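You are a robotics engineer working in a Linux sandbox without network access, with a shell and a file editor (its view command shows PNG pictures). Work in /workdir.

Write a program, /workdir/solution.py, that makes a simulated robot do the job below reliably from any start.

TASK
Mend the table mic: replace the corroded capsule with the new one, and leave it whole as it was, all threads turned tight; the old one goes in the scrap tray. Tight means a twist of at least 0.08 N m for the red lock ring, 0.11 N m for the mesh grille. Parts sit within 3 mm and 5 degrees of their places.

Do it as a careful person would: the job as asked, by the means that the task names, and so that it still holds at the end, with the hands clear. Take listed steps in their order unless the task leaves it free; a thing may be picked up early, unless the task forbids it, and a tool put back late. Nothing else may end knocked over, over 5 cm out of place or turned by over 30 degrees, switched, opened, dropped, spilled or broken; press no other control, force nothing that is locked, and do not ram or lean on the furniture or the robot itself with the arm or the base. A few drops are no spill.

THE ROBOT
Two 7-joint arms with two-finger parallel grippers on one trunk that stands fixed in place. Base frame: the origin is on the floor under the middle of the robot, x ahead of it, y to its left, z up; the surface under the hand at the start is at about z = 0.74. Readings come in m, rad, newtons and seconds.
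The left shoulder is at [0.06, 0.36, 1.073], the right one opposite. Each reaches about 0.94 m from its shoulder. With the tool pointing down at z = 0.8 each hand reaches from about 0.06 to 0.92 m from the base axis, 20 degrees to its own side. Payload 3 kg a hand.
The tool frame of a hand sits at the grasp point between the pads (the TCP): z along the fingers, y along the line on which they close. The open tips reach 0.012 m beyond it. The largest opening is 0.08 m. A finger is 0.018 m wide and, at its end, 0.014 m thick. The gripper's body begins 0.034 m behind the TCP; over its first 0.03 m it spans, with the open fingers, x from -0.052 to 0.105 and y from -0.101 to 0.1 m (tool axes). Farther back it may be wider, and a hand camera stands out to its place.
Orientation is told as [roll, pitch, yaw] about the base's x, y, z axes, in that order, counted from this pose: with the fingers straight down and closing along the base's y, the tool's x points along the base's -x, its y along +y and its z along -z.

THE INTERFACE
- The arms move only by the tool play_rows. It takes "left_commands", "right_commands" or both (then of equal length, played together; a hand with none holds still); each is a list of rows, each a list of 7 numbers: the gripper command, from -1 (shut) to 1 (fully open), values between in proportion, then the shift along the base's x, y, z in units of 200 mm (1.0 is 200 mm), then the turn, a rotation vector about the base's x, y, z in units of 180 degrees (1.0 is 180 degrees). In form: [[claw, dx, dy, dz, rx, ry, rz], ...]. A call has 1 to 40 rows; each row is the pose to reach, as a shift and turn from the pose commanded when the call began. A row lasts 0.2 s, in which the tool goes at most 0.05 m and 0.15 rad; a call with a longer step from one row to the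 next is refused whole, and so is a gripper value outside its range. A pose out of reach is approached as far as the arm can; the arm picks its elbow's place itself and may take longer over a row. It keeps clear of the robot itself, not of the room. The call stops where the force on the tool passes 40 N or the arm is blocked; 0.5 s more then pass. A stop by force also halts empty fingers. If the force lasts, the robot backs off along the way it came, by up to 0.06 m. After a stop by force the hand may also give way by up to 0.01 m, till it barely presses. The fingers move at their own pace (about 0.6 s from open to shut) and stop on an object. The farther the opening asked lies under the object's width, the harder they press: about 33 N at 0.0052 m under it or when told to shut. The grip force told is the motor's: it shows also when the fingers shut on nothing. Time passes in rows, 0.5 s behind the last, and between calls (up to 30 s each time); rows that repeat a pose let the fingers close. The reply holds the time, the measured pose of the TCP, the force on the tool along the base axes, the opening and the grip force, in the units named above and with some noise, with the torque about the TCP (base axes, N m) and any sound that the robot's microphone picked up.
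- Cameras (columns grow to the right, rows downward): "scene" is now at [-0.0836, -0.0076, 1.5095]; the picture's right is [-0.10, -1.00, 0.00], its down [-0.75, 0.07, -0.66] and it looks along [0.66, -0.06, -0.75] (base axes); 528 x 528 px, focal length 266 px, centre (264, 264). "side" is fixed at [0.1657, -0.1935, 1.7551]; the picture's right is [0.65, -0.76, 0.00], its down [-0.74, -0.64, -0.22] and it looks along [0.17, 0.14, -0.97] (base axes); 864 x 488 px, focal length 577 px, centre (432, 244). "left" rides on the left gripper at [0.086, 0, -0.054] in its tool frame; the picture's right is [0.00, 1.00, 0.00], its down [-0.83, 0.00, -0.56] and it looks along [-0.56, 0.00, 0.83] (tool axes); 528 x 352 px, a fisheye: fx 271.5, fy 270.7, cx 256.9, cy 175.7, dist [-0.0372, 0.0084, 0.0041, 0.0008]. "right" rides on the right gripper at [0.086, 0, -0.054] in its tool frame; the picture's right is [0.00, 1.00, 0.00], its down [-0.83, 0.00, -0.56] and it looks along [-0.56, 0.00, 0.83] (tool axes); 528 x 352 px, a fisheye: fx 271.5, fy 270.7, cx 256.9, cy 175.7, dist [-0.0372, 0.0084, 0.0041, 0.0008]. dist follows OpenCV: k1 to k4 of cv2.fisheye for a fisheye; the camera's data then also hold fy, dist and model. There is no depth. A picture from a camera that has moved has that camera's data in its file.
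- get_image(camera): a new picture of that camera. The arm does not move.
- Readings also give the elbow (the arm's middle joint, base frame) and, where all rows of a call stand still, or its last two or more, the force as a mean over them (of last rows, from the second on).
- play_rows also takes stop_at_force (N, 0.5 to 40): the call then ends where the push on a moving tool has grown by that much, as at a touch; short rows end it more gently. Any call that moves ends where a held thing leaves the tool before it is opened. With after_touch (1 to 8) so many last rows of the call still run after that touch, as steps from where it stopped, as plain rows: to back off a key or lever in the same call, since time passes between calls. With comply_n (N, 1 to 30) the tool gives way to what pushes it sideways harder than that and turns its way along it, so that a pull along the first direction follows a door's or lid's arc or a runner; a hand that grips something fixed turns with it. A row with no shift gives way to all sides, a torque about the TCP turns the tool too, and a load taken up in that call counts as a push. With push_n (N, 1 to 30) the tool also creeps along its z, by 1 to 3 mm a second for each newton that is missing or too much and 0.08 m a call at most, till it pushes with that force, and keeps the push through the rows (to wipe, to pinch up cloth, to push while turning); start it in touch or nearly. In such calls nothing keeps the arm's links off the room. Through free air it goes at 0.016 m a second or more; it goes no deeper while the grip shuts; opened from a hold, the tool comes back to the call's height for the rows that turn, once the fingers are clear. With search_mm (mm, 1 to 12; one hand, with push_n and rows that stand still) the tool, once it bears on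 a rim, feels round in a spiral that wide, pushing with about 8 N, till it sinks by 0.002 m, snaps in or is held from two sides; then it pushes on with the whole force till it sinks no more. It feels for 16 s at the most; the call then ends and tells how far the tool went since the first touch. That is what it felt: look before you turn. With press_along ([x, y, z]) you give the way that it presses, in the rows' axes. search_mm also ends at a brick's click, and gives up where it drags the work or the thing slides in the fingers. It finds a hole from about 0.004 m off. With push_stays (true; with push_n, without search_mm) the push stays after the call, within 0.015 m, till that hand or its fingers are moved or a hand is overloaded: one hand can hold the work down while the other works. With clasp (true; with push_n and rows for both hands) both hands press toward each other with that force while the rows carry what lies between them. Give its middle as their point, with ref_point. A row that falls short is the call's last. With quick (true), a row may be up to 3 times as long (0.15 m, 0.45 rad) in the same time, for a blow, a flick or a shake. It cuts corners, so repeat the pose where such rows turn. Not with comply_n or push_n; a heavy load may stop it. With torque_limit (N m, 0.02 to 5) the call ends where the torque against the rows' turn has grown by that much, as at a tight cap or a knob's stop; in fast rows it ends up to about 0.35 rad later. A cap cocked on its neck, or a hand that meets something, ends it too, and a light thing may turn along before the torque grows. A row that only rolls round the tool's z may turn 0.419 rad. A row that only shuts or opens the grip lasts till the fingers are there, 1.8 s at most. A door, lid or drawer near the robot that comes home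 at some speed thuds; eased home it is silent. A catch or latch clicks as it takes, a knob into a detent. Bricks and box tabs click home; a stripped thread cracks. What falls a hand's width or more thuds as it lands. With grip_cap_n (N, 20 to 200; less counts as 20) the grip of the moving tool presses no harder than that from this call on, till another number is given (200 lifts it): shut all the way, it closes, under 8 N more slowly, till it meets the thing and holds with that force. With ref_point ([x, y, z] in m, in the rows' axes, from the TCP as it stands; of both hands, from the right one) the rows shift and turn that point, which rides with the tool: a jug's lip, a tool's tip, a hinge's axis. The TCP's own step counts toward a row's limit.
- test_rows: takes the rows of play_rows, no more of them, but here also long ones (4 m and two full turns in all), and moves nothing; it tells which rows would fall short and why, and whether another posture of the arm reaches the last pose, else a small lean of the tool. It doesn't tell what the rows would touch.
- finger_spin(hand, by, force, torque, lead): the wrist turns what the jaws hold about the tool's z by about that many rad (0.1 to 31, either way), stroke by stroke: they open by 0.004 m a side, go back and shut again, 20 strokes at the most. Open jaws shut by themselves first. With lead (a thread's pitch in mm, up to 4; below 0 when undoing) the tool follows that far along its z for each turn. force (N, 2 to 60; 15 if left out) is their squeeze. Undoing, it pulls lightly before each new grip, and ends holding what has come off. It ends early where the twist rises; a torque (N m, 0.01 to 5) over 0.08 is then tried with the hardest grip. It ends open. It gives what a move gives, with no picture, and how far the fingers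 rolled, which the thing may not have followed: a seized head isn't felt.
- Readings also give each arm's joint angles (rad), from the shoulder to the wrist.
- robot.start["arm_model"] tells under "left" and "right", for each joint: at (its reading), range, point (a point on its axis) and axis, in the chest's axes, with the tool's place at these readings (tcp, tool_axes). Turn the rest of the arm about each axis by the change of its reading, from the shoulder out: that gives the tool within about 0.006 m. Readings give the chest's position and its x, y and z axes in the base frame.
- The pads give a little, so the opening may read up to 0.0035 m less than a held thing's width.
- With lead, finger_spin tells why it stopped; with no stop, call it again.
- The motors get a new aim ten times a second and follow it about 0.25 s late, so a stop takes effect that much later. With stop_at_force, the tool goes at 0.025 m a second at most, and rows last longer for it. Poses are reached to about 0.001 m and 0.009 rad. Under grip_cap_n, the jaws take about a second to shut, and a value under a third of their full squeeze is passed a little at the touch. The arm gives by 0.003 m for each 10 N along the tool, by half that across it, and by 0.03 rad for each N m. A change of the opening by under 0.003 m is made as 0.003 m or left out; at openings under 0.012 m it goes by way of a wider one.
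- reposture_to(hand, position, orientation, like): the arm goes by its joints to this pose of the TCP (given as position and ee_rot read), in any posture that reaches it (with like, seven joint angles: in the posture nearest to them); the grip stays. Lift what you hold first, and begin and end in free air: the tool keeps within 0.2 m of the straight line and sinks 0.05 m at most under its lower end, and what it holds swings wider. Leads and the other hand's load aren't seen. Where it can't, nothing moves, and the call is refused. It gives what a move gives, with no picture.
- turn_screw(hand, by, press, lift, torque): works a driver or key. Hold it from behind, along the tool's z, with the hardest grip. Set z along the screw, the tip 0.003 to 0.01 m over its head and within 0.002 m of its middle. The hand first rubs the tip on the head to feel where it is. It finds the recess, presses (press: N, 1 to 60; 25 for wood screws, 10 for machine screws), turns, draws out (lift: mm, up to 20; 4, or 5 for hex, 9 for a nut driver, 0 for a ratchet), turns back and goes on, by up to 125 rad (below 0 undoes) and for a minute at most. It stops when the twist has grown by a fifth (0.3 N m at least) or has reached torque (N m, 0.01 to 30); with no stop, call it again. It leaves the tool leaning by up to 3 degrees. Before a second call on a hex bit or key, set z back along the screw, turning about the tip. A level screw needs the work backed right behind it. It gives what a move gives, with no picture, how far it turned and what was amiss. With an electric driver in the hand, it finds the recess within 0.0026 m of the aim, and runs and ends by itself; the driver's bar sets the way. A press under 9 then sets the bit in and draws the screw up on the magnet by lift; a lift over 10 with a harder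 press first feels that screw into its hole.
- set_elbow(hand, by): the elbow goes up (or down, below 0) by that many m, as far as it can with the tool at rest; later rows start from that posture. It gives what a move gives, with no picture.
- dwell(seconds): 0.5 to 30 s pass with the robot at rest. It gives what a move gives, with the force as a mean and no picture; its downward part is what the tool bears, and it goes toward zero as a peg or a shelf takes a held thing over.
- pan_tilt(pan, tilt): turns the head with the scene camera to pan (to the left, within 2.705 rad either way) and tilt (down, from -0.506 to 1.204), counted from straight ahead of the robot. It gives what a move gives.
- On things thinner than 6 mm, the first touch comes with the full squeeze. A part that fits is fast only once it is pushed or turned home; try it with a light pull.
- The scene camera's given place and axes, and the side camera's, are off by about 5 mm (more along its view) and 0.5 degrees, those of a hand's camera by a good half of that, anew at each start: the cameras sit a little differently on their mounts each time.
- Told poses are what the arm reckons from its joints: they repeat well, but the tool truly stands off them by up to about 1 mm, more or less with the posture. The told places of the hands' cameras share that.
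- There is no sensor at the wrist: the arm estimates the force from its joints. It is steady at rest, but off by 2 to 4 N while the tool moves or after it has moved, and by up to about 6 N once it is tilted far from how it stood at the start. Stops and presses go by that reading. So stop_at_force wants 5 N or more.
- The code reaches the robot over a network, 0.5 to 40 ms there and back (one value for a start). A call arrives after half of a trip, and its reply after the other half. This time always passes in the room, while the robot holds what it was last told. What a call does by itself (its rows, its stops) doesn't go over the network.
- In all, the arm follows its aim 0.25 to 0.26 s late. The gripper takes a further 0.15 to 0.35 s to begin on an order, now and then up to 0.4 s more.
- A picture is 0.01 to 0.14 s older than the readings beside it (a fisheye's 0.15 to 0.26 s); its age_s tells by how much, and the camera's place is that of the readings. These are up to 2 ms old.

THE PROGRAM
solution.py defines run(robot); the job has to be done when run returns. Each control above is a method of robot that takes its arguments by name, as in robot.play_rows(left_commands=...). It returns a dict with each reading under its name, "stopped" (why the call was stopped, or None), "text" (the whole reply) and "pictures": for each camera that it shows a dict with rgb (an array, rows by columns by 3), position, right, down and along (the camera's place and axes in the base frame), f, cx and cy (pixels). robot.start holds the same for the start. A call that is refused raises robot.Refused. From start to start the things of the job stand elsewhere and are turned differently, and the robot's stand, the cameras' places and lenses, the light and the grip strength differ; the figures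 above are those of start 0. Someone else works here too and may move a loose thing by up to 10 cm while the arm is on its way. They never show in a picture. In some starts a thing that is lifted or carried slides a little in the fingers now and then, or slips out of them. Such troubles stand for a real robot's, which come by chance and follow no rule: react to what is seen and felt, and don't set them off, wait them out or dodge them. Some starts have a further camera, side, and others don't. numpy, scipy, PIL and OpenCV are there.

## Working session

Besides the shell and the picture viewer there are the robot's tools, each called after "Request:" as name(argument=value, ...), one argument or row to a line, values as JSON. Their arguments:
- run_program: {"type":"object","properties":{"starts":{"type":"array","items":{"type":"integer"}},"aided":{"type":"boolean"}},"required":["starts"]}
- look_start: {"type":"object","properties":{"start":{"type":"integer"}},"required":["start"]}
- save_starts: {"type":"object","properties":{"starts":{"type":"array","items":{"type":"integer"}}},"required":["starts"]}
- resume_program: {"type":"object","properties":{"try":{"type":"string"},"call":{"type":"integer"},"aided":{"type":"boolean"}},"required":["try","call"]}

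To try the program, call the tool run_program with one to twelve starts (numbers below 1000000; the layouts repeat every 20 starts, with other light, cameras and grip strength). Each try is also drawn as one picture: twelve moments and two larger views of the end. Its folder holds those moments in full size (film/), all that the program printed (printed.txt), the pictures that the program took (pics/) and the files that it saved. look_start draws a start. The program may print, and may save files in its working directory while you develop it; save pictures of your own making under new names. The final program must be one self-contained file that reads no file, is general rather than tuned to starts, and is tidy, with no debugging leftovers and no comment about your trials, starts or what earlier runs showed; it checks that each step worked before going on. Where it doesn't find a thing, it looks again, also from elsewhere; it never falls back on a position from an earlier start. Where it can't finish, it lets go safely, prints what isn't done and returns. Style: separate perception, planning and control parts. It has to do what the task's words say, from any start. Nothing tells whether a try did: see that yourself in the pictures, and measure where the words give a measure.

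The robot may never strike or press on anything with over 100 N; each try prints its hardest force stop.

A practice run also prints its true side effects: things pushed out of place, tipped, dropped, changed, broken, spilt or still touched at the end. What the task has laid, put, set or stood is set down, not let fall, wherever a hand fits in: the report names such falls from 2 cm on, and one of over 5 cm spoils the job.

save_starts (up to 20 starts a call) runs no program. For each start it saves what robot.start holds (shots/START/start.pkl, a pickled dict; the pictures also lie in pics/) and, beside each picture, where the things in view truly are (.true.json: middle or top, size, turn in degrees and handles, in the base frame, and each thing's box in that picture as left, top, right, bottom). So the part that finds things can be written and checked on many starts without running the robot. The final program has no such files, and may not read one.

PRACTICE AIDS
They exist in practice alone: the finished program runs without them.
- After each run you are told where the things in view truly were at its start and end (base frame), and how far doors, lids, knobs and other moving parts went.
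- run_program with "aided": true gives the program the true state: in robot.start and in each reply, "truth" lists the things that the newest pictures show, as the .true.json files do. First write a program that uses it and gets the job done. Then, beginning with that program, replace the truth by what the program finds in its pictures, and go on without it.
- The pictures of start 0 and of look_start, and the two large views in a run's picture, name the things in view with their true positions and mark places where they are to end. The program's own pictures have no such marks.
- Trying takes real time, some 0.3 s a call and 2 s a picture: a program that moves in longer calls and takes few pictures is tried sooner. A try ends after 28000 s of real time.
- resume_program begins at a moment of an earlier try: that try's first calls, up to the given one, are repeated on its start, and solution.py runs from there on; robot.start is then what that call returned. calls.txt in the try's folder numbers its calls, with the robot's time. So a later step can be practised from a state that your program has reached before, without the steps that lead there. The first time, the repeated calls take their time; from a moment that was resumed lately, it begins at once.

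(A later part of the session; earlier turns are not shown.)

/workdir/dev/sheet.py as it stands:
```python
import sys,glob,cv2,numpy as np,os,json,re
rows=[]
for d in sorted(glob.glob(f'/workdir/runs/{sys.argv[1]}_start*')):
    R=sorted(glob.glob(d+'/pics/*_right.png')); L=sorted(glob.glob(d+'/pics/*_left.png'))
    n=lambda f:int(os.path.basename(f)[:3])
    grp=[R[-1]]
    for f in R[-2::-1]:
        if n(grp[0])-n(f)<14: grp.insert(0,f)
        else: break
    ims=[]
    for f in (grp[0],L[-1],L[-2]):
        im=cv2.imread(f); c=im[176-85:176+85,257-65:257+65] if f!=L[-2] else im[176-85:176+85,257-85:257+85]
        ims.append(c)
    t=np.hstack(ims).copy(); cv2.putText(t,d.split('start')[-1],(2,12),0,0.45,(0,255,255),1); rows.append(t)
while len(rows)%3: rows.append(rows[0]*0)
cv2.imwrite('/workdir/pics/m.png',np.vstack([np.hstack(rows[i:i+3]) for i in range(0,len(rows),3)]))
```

```bash
cd /workdir; python3 dev/sheet.py 052; sed -n 1560,2164p solution.py | head -c 29000
```

```text
            return (self.scrap,)
        if bench.mounted == ["new capsule"] and not self.has_clicked():
            return (self.press_capsule,)
        if bench.mounted and bench.mounted[-1] in THREADED and bench.mounted[-1] not in self.tight:
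            return self.tighten, bench.mounted[-1]
        if len(bench.mounted) < len(ASSEMBLY):
            return self.put_on, ASSEMBLY[len(bench.mounted)]
        return None if self.checked else (self.check,)

    @property
    def has_patience(self):
        alike = max(map(self.setbacks.count, self.setbacks), default=0)
        return len(self.setbacks) < self.MOST_SETBACKS and alike < self.MOST_ALIKE

    def has_clicked(self, name="new capsule"):
        """Whether a part was heard to click home; only the new capsule does."""
        return name == "new capsule" and self.sounds[-1:] == ["snap"]

    def clear_hands(self):
        """Lets go safely, and takes the hands out of the way."""
        for arm in sorted(self.arms, key=lambda arm: arm.held is not None) if self.bench else ():
            if arm.held:
                arm.go(self.planner.from_above(arm.aim, arm.held)[0], step=0.01)
                self.set_down(arm, self.planner.free_spots(arm.held.name))
            elif not arm.is_home:
                arm.set_opening(max(arm.opening, arm.read("width") + LEEWAY))
                if arm.reaches([backed_off(arm.aim)]):
                    arm.go(backed_off(arm.aim), step=0.015)
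            self.send_home(arm)

    def give_up(self):
        for _ in range(3):
            try:
                self.clear_hands()
                break
            except (Setback, self.robot.Refused) as setback:
                print(f"Setback: {setback}")
        mounted, undone = self.bench.mounted if self.bench else ["old capsule"], []
        if not (self.bench and self.bench.is_in_tray("old capsule")):
            undone.append("the old capsule is not in the tray")
        for name in ASSEMBLY:
            if name not in mounted or "old capsule" in mounted:
                undone.append(f"the {name} has not been fitted")
            elif name in THREADED and name not in self.tight:
                undone.append(f"the {name} is not tight")
        print("Not done: " + "; ".join(undone or ["the last check"]) + ".")

    # ---- Moving and looking

    def other(self, arm):
        return self.right if arm is self.left else self.left

    def approach(self, plan):
        """Takes an arm to the first pose of a plan if it can carry it out and get home again; returns whether so."""
        arm = plan.arm
        for route in self.planner.routes(arm, plan.poses[0]):
            ways_home = self.planner.passages(plan.poses[-1], arm.home, arm.held)
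            if any(arm.reaches(route + plan.poses[1:] + way) for way in ways_home):
                arm.go(*route, rest=2)
                if not arm.held:
                    arm.set_opening(plan.opening)
                return True
        return False

    def begin(self, plans, alone=True):
        """Approaches the best plan that is within reach, if need be from home; returns that plan."""
        tried = []
        for plan in itertools.islice(plans, 10):
            if alone:
                self.send_home(self.other(plan.arm))
            if self.approach(plan):
                return plan
            tried.append(plan)
        away = [arm for arm in self.arms if not arm.is_home and any(plan.arm is arm for plan in tried)]
        if not away:
            raise NoWay("no pose for the next step is within reach")
        for arm in away:
            self.send_home(arm)
            arm.unwind()
        return self.begin(tried, alone)

    def send_home(self, arm):
        if arm.is_home or self.approach(Plan(arm, [arm.home])):
            return
        for high in itertools.islice(filter(lambda pose: arm.reaches([pose]), self.planner.escapes(arm)), 3):
            arm.go(high)
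            arm.unwind()
            if arm.is_home or self.approach(Plan(arm, [arm.home])):
                return
        raise NoWay(f"the {arm.side} arm finds no way home")

    def unwind_arms(self):
        for arm in self.arms:
            if self.bench and arm.is_wound_up:
                self.send_home(arm)
                arm.unwind()

    def view(self, arm):
        return View(arm.picture(), [arm.hand, self.other(arm).hand], arm.camera_error)

    def look(self, arm):
        """Takes a picture and notes where the mic and the loose things in it are now."""
        bench, view = self.bench, self.view(arm)
        if arm.held and PARTS[arm.held.name].squash and not is_in_hand(view, arm.pose.axes[:, 1], arm.load):
            raise arm.loss()
        view.hands += [arm.load] if arm.held else []
        for name, body in bench.loose.items():
            if view.shows(body.middle[None], bench.bodies(but=name)).all() and view.pixel_size(body.middle) < 1.5 * MM:
                found = find_thing(view, bench, name)
                if found and apart(found.middle, body.middle) > 12 * MM:
                    self.note(found)
        return view

    def note(self, body):
        """Takes note of a loose thing that has been seen from afar only."""
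        self.bench.loose[body.name] = body
        self.unsure |= {body.name} & set(PARTS)

    def look_down(self, place, distance, yaw):
        """The view of a place on the table, or None if no hand can take it."""
        arms = [self.left] if place[1] > -0.22 else [self.right]
        try:
            plans = self.planner.looks(arms, np.r_[place[:2], self.bench.board.centre[2]], distance, yaw, 20 * DEG)
            return self.look(self.begin(plans).arm)
        except NoWay:
            return None

    def inspect(self, name):
        """Looks closely at a part that was seen from afar; returns whether it is there."""
        bench = self.bench
        for yaw in (0, 1.6, -1.6):
            place = bench.loose[name].middle
            view = self.look_down(place, 0.2, yaw)
            earlier = bench.loose.pop(name)
            body = view and find_thing(view, bench, name)
            bench.loose[name] = body or earlier
            if body and apart(body.middle, place) < 0.06:
                self.unsure.discard(name)
                return True
        self.lost_at[name] = bench.loose.pop(name).middle
        self.unsure.discard(name)
        return False

    def survey(self, arm):
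        """Looks over the board for the mic, the tray and what lies about."""
        bench = self.bench
        for shift, yaw in itertools.product((0, 0.12, -0.12), (0, -arm.sign * 1.2)):
            self.begin(self.planner.looks([arm], bench.board.centre + [0, shift, 0], 0.4, yaw, 30 * DEG))
            view = self.view(arm)
            if not shift and not yaw:
                bench.board = find_board(view, bench.board.centre[2]) or bench.board
            bench.tray = find_tray(view, bench) or bench.tray
            mic = find_mic(view, bench)
            if mic is not None:
                bench.mic = mic
                for name in ["new capsule", "nest"]:
                    if name not in (*bench.mounted, *bench.loose) and (body := find_thing(view, bench, name)):
                        self.note(body)
                if bench.tray:
                    return
        raise Setback("the mic or the tray is not to be seen")

    def find_mic(self, arm):
        """Places the mic from where the hand stands; returns the view, or None if it has moved away."""
        view = self.look(arm)
        mic = find_mic(view, self.bench)
        if mic is None:
            self.survey(arm)
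            return None
        moved, self.bench.mic = apart(mic, self.bench.mic), mic
        return view if moved < 10 * MM else None

    def stand_over_mic(self, arm, yaw):
        """Places the mic from straight above; returns the view."""
        for _ in range(3):
            self.begin([Plan(arm, [Pose(self.bench.hover_place() + UP * 35 * MM, yaw)])])
            view = self.find_mic(arm)
            if view:
                return view
        raise Setback("the mic is not to be seen from above")

    def side_views(self):
        """Views of the top of the mic from several sides."""
        for yaw in (0, -2.2, -1.1):
            self.begin(self.planner.looks([self.left], self.bench.hover_place() - UP * 0.035, 0.17, yaw, -20 * DEG))
            view = self.find_mic(self.left)
            if view:
                yield view

    def height_on_mic(self, name):
        """How far over its seat a part sits on the mic, or None."""
        rises = (height_on_mic(view, self.bench, name) for view in self.side_views())
        return next((rise for rise in rises if rise is not None), None)

    def look_on_mic(self, name):
        """A part that has fallen onto the mic, if two views agree on it, or None."""
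        seen = []
        for body in filter(None, (find_on_mic(view, self.bench, name) for view in self.side_views())):
            for other in seen:
                if np.linalg.norm(body.middle - other.middle) < 7 * MM:
                    return Body(name, (body.base + other.base) / 2, body.axis + other.axis)
            seen.append(body)
        return None

    # ---- Steps that find things

    def find_bench(self):
        height = self.TABLE_HEIGHT + Bench.BOARD_THICKNESS
        board = find_board(View(self.robot.start["pictures"]["scene"]), height)
        if board is None:
            for arm in self.arms:
                arm.go(arm.home.at_height(max(arm.home.position[2], arm.aim.position[2])), arm.home)
        for pan, tilt in itertools.product((0, -0.5, 0.5), (0.9, 1.15)):
            if board is None:
                self.robot.pan_tilt(pan=pan, tilt=tilt)
                board = find_board(View(self.robot.get_image(camera="scene")["pictures"]["scene"]), height)
        if board is None:
            raise Setback("the board is not to be seen")
        self.bench = Bench(board)
        self.planner = Planner(self.bench, self.arms)

    def calibrate(self, arm):
        """Learns from views of the mic how this arm's camera and readings are off."""
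        bench, views, mics = self.bench, [], []
        self.survey(arm)
        first, last = arm.yaw_range(bench.mic, (55 + 6 * len(self.setbacks)) * DEG)[::-arm.sign]
        for share, pitch in ((0.25, 25), (0, 0), (0.5, 0), (1, 0), (1, -25)):
            yaw = first + share * (last - first)
            if pitch:
                self.begin(self.planner.looks([arm], bench.mic + UP * 0.1, 0.205, yaw, pitch * DEG))
            else:
                self.begin([Plan(arm, [Pose(bench.hover_place() + UP * 40 * MM, yaw)])])
            view = self.view(arm)
            mic = find_mic(view, bench)
            if mic is not None:
                views.append(view)
                mics.append(mic)
                bench.mic = mic
        result = calibrate(views, mics, bench) if len(views) >= 4 else None
        if result is None:
            raise Setback(f"the {arm.side} camera's views of the mic do not agree")
        arm.camera_error, bench.mic = result
        if self.calibrated:
            error = bench.mic - self.mic_at_first
            arm.correct_position(error if np.linalg.norm(error) < 4 * MM else UP * error[2])
            bench.mic = bench.mic - arm.position_error
        self.mic_at_first, bench.board.centre[2] = bench.mic, bench.mic[2]
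        self.calibrated.append(arm)

    def search(self, name):
        """Looks for a part where it was last seen, on the mic, and then on and round the board."""
        bench = self.bench
        if name in bench.loose and self.inspect(name):
            return
        last = self.lost_at.get(name, bench.mic)
        if bench.takes(name) and (body := self.look_on_mic(name)):
            if sticks(name, (body.middle - bench.seated(name).middle)[2]) or angle_between(body.axis, UP) > 6 * DEG:
                self.lift_off(body)
            else:
                bench.mounted.append(name)
            return
        places = sorted(bench.board.grid(0.2, -0.02), key=lambda place: apart(place, last))
        for yaw, place in [(0, last), (1.6, last), (-1.6, last), *itertools.product((0, 1.6, -1.6), places)]:
            view = self.look_down(place, 0.3, yaw)
            if view and (body := find_thing(view, bench, name, enough=0.7)):
                self.note(body)
                if self.inspect(name):
                    return
        raise Setback(f"the {name} is not to be found")

    def check(self):
        """Looks once more at the tray and the mic, and takes the hands away."""
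        self.begin(self.planner.looks([self.left], self.bench.tray.centre, 0.25, 0, 10 * DEG))
        self.bench.tray = find_tray(self.look(self.left), self.bench) or self.bench.tray
        rise = self.height_on_mic("grille")
        if rise is None or rise > 1.5 * MM:
            self.tight.discard("grille")
            raise Setback("the grille does not look home")
        self.clear_hands()
        self.checked = True

    # ---- Steps that carry things

    def pick(self, name, grasps):
        """Picks up a loose part by one of grasps(body); returns the arm."""
        bench = self.bench
        plan = self.begin(grasps(bench.loose[name]))
        for _ in range(3):
            seen_from, earlier = plan.arm.aim, bench.loose[name]
            body = find_thing(self.look(plan.arm), bench, name)
            if not (body and body.rests_like(earlier)):
                self.note(body or earlier)
                raise Setback(f"the {name} is no longer as it was")
            bench.loose[name] = body
            plan = self.begin(grasps(body))
            if plan.arm.aim.is_near(seen_from, 15 * MM, 15 * DEG):
                break
        arm, pose = plan.arm, plan.poses[-1]
        try:
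            arm.reach_for(name, pose)
            held, width = gripped(bench.loose[name], arm.pose)
            arm.shut_on(name, width)
        except Setback:
            self.planner.missed_grasps.append(pose)
            self.unsure.add(name)
            raise
        arm.hold(held, pose.angles[1:])
        del bench.loose[name]
        self.unsure.discard(name)
        arm.go(arm.aim.shifted(UP * 15 * MM), self.planner.from_above(pose, held)[0], step=0.02)
        return arm

    def pick_to_carry(self, name, arms):
        """Picks up a loose part by any grasp; returns the arm. If it is hemmed in, moves its neighbour away."""
        bench = self.bench
        try:
            return self.pick(name, lambda body: self.planner.grasps_to_carry(arms, body))
        except NoWay:
            place = bench.loose[name].middle
            neighbours = cheapest((apart(body.middle, place), other) for other, body in bench.loose.items()
                                  if other in PARTS and other != name and apart(body.middle, place) < 0.19)
            if not neighbours:
                raise
        arm = self.pick(neighbours[0], lambda body: self.planner.grasps_to_carry(self.arms, body))
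        self.set_down(arm, self.planner.free_spots(neighbours[0], place))
        raise Setback(f"the {neighbours[0]} had to be moved out of the way")

    def set_down(self, arm, spots, suits=lambda body: True):
        bench = self.bench
        self.begin(self.planner.settings_down(arm, spots, suits))
        self.look(arm)
        _, (_, pose, _), opening = self.begin(self.planner.settings_down(arm, spots, suits))
        arm.go(pose.shifted(UP * 26 * MM), step=0.02)
        if PARTS[arm.held.name].squash:
            arm.touch(pose.shifted(-UP * 2 * MM), step=2 * MM)
        elif not arm.touch(pose.shifted(-UP * 25 * MM), step=2 * MM):
            raise Setback(f"the {arm.held.name} did not meet the ground")
        body = arm.load
        bench.loose[body.name] = body.moved(UP * (bench.ground(body.middle) - body.lowest))
        arm.set_opening(opening)
        arm.go(backed_off(arm.aim), step=0.015, rest=2)
        found = find_thing(self.view(arm), bench, body.name)
        if found and found.rests_like(bench.loose[body.name]):
            bench.loose[body.name] = found
        else:
            self.note(found or bench.loose[body.name])

    def scrap(self):
        """Sets the old capsule down in the tray; one that has fallen in is set down anew if a hand can get at it."""
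        bench, name = self.bench, "old capsule"
        if bench.is_in_tray(name):
            misses = sum(bench.tray.margin(pose.position) > 0 for pose in self.planner.missed_grasps)
            if misses > 2 or not next(self.planner.grasps_to_carry([self.left], bench.loose[name]), None):
                self.scrapped = True
                return
        self.scrapped = False
        arm = self.left if self.left.held else self.pick_to_carry(name, self.arms)
        if arm is self.right:
            self.set_down(arm, self.planner.free_spots(name),
                          lambda body: strain(self.left, Pose(body.middle, 0)) < 0.75)
            raise Setback(f"the {name} had to be moved for the left hand")
        self.set_down(arm, [(0, bench.tray.centre)])
        self.scrapped = True

    def fetch(self, name):
        """Picks up a part so that it can be mounted, or else moves it to a better place; returns the arm."""
        arms = self.arms[::-1] if name == "new capsule" else self.arms
        try:
            arm = self.pick(name, lambda body: self.planner.grasps_to_mount(arms, body))
        except NoWay:
            axis = self.bench.loose[name].axis
            arm = self.pick_to_carry(name, arms)
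            self.set_down(arm, self.planner.free_spots(name),
                          lambda body: (body.stands or body.axis @ axis < 0.9) and self.planner.lies_well(arms, body))
            raise Setback(f"the {name} had to be moved for a better grip") from None
        return self.turn_over(arm) if arm.load.is_upside_down else arm

    def turn_over(self, giver):
        """Passes a part that is held upside down to the other hand; returns that arm."""
        taker, name = self.other(giver), giver.held.name
        self.begin(self.planner.offerings(giver))
        pose = self.begin(self.planner.takings(taker, giver), alone=False).poses[-1]
        taker.go(backed_off(pose, 45 * MM), step=0.02)
        taker.reach_for(name, pose)
        held, width = gripped(giver.load, taker.pose)
        taker.shut_on(name, width)
        giver.set_opening(giver.held_width + LEEWAY)
        taker.hold(held)
        giver.go(backed_off(giver.aim, 0.12), step=0.015)
        return taker

    # ---- Steps on the mic

    def stand_over(self, name, yaw):
        """Takes the left hand over the top part of the mic, and makes sure that it is there."""
        if height_on_mic(self.stand_over_mic(self.left, yaw), self.bench, name) is None:
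            self.bench.mounted.pop()
            raise Setback(f"the {name} is not to be seen on the mic")

    def grip_on_mic(self, name, yaw):
        """Shuts the left hand on the top part of the mic."""
        arm = self.left
        self.stand_over(name, yaw)
        pose = grip_pose(self.as_screwed(name), yaw)
        arm.set_opening(PARTS[name].width + LEEWAY)
        arm.go(backed_off(pose, 35 * MM), step=0.015)
        arm.reach_for(name, pose)
        arm.settle(pose)
        arm.shut_on(name)

    def as_screwed(self, name, more=0.0):
        """Where a part sits on the mic now, or after some more turns."""
        turns = np.clip(self.turns_in.get(name, THREAD_TURNS) + more, 0, THREAD_TURNS)
        return self.bench.seated(name, (THREAD_TURNS - turns) * THREAD_PITCH)

    def stroke_ends(self):
        return self.left.yaw_range(self.bench.mic, 20 * DEG)

    def screw(self, name, angle, rate=0.3, **options):
        """Turns the gripped part in by an angle, or out, within one stroke; returns whether it was stopped."""
        arm, (first, last) = self.left, self.stroke_ends()[::-1 if angle > 0 else 1]
        if abs(last - arm.aim.yaw) < self.NUDGE:
            arm.roll_back(grip_pose(self.as_screwed(name), first), PARTS[name].width + LEEWAY)
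            arm.shut_on(name)
        start = arm.aim.yaw
        angle = np.sign(angle) * min(abs(angle), abs(last - start))
        pose = grip_pose(self.as_screwed(name, angle / TURN), start - angle).shifted(-UP * 0.7 * MM * (angle > 0))
        try:
            return arm.twist(pose, rate, **options)
        finally:
            self.turns_in[name] += (start - arm.aim.yaw) / TURN

    def nudge(self, name, angle):
        """Turns the gripped part slowly and without pushing it aside, so that the mic stays put."""
        self.bench.mic = np.r_[self.left.pose.position[:2], self.bench.mic[2]]
        self.screw(name, angle, self.NUDGE)

    def comes_free(self, arm, held, watcher):
        """Lifts the gripped part a little, and goes back if the mic comes along; returns whether it stayed."""
        gripping = arm.aim
        arm.go(gripping.shifted(UP * 12 * MM), step=2 * MM, rest=2)
        if mic_is_lifted(self.view(watcher), self.bench, 12 * MM, held.in_base(arm.pose)):
            arm.go(gripping, step=2 * MM)
            return False
        return True

    def put_aside(self, held):
        """Takes a part that has come free away from the mic."""
        arm = self.left
        if held.name in THREADED:
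            self.turns_in[held.name] = 0.0
        if held.name.endswith("capsule"):
            self.sounds.clear()
        arm.hold(held, carrying(held, self.bench.mic, 0.0).angles[1:])
        arm.go(self.planner.from_above(arm.aim, held)[0], step=0.01)
        if held.name == "old capsule":
            self.scrap()
        else:
            self.set_down(arm, self.planner.free_spots(held.name))

    def take_off(self, name):
        """Takes the top part off the mic; a thread that has only just caught is run in a little first, or it binds."""
        screwed = name in THREADED
        run_in = 80 * DEG if screwed and self.turns_in[name] < 0.2 else 0.0
        self.grip_on_mic(name, self.stroke_ends()[0] + run_in if screwed else 0.0)
        if run_in:
            self.screw(name, run_in)
        for _ in range(2 if screwed else 0):
            self.nudge(name, -3 * self.NUDGE)
        for _ in range(4 if screwed else 1):
            while screwed and self.turns_in[name] > -0.12:
                if self.screw(name, -(self.turns_in[name] + 0.18) * TURN):
                    raise Setback(f"the {name} does not turn")
            held = self.as_screwed(name).in_tool(self.left.pose)
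            if self.comes_free(self.left, held, self.left):
                self.tight.discard(self.bench.mounted.pop())
                return self.put_aside(held)
            if screwed:
                self.turns_in[name] = 0.5
        raise Setback(f"the {name} does not come off")

    def lift_off(self, body):
        """Takes a part off the mic that is cocked on it or has stuck short of its seat."""
        arm = self.left
        pose = self.begin(self.planner.liftings(arm, body)).poses[-1]
        arm.reach_for(body.name, pose)
        held, width = gripped(body, arm.pose)
        arm.shut_on(body.name, width)
        if not self.comes_free(arm, held, arm):
            raise Setback(f"the {body.name} does not come off")
        self.put_aside(held)

    def put_on(self, name):
        bench, part = self.bench, PARTS[name]
        arm = self.fetch(name)
        for _ in range(3):
            plan = self.begin(self.planner.mountings(arm, arm.held, arm.held_width))
            if self.find_mic(arm):
                break
        watcher, yaw = self.other(arm), plan.poses[0].yaw
        self.begin(self.planner.watchings(watcher, plan), alone=False)
        for _ in range(3):
            self.align(arm, watcher, yaw)
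            if self.lower(arm, watcher, yaw):
                break
        else:
            raise Setback(f"the {name} does not go onto the mic")
        mic = find_mic(self.view(watcher), bench, [arm.load])
        if not self.has_clicked(name) and (mic is None or apart(mic, bench.mic) > 6 * MM):
            raise Setback(f"the mic is not under the {name}")
        arm.set_opening(part.width + LEEWAY)
        bench.mounted.append(name)
        arm.go(backed_off(arm.aim), step=0.01)
        bench.mic = bench.mic if mic is None else mic
        rise = height_on_mic(self.view(watcher), bench, name)
        self.send_home(watcher)
        if rise is None and not self.has_clicked(name):
            bench.mounted.pop()
            raise Setback(f"the {name} is not to be seen on its seat")

    def align(self, arm, watcher, yaw):
        """Brings the held part squarely over the mic, by the pictures of both hands."""
        bench = self.bench
        for _ in range(4):
            arm.settle(carrying(arm.held, bench.hover_place(), yaw))
            result = measure_mating(self.view(arm), self.view(watcher), bench, arm.pose, arm.load)
            if result is None:
                raise Setback(f"the {arm.held.name} is not to be seen in the hand")
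            bench.mic, part = result
            arm.held = part.in_tool(arm.pose)
            goal = carrying(arm.held, bench.hover_place(), yaw)
            if not arm.pose.is_near(goal, 15 * MM, 12 * DEG):
                raise Setback(f"the {part.name} does not sit in the hand as it was taken")
            if arm.pose.is_near(goal, 2 * MM, 2 * DEG):
                return

    def lower(self, arm, watcher, yaw):
        """Feels the held part down onto the mic; returns whether it has got to its seat or has caught on."""
        name = arm.held.name
        part, home = PARTS[name], carrying(arm.held, self.bench.seated(name).base, yaw)
        entry = home.shifted(UP * (part.entry - part.seat + 2 * MM))
        arm.settle(carrying(arm.held, self.bench.hover_place(), yaw))
        if arm.touch(entry):
            return self.has_clicked(name) or not self.comes_free(arm, arm.held, watcher)
        for aside in np.array([(0, 0, 0), (1, 0, 0), (-1, 0, 0), (0, 1, 0), (0, -1, 0)]) * MM:
            arm.settle(entry.shifted(aside))
            met = arm.touch(home.shifted(aside - UP * 4 * MM), step=1.5 * MM)
            rise = arm.pose.position[2] - home.position[2]
            if self.has_clicked(name) or (not sticks(name, rise) and (met or rise > -3 * MM or part.squash)):
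                return True
            if not self.comes_free(arm, arm.held, watcher):
                return True
        return False

    def press_capsule(self):
        """Pushes the new capsule home with the shut fingertips."""
        arm = self.left
        self.stand_over("new capsule", 0.0)
        capsule = self.bench.seated("new capsule")
        top = Pose(capsule.point(capsule.shape.height + Hand.TIP), 0.0)
        arm.set_opening(0)
        arm.go(top.shifted(UP * 12 * MM), step=0.01)
        for force in (25, 31):
            if not self.has_clicked() and arm.touch(top.shifted(-UP * 12 * MM), step=2 * MM):
                arm.feel(arm.aim.shifted(-UP * 15 * MM), force, 1 * MM)
        arm.go(top.shifted(UP * 30 * MM), step=5 * MM)
        if not self.has_clicked():
            raise Setback("the new capsule does not click home")

    def tighten(self, name):
        """Screws a part down: briskly while its thread is sure to be free, then bit by bit till it is tight."""
        arm, opening = self.left, PARTS[name].width + LEEWAY
        self.grip_on_mic(name, self.stroke_ends()[1])
        while (free := THREAD_TURNS - 0.12 - self.turns_in[name]) > 0.02:
            if self.screw(name, free * TURN, torque_limit=0.35):
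                twist = arm.release_twist(opening)
                arm.shut_on(name)
                if twist > self.TIGHT:
                    break
        readings, twists = [arm.torque()], [0.0]
        while self.turns_in[name] < THREAD_TURNS + 1.2:
            self.nudge(name, self.NUDGE)
            due = abs(self.turns_in[name] - THREAD_TURNS) < 0.03
            if not due and twists[-1] < self.TIGHT and arm.torque() < np.median(readings[-5:]) + 0.1:
                readings.append(arm.torque())
                twists.append(0.0)
                continue
            twists.append(arm.release_twist(opening))
            if twists[-1] > self.HARD_STOP or sum(twist > self.TIGHT for twist in twists[-8:]) >= 5:
                break
            readings.append(arm.torque())
            arm.shut_on(name)
        arm.set_opening(opening)
        arm.go(backed_off(arm.aim), step=0.015)
        turns, self.turns_in[name] = self.turns_in[name], min(self.turns_in[name], THREAD_TURNS)
        if not THREAD_TURNS - 0.3 < turns < THREAD_TURNS + 1.2:
            self.take_off(name)
            raise Setback(f"the {name} did not run home on its thread")
        print(f"The {name} is tight at {twists[-1]:.2f} N m.")
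        self.turns_in[name] = THREAD_TURNS
        self.tight.add(name)


def run(robot):
    Job(robot).run()
```

View /workdir/pics/m.png

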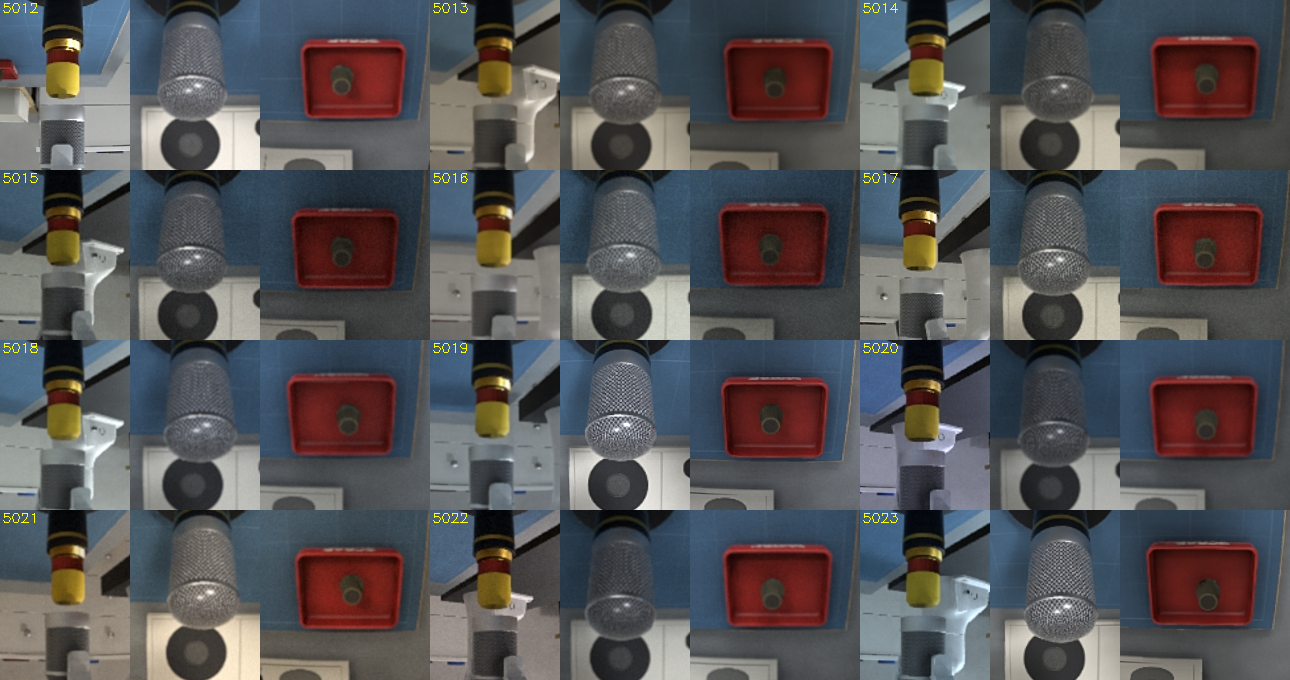

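```bash
cd /workdir; cmp solution.py runs/052_start5023/solution.py && cmp solution.py runs/051_start5000/solution.py && echo "same file as tried"; cat runs/05[12]_start*/printed.txt | grep -v "tight at" | sort | uniq -c; echo "tries with a slip: $(grep -l slipped runs/05[12]_start*/printed.txt | wc -l)"; for p in ring grille; do grep -h "The $p is tight" runs/05[12]_start*/printed.txt | awk '{print $6}' | sort -n | sed -n '1p;$p' | xargs echo $p; done
```

```text
same file as tried
      2 Setback: no pose for the next step is within reach
      1 Setback: the foam is no longer as it was
      2 Setback: the foam slipped out of the fingers
      1 Setback: the grille does not sit in the hand as it was taken
      1 Setback: the grille had to be moved for a better grip
      1 Setback: the grille is no longer as it was
      9 Setback: the grille slipped out of the fingers
     10 Setback: the new capsule had to be moved for a better grip
      2 Setback: the new capsule slipped out of the fingers
      1 Setback: the ring is no longer as it was
     24 The mic is mended.
tries with a slip: 8
ring 0.32 0.51
grille 0.34 0.69
```

View /workdir/runs/051_start5002/film.png

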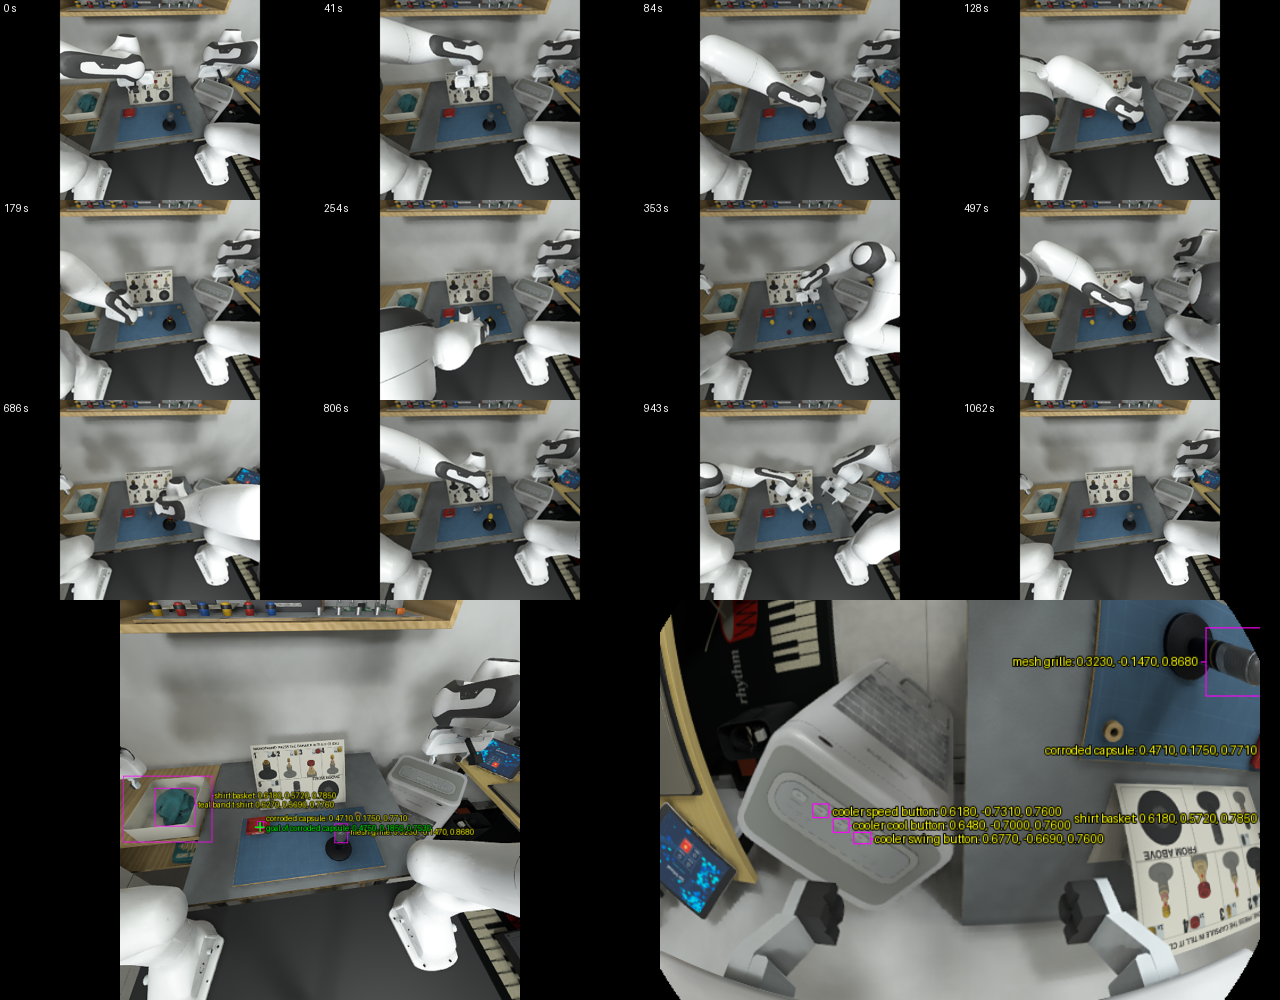

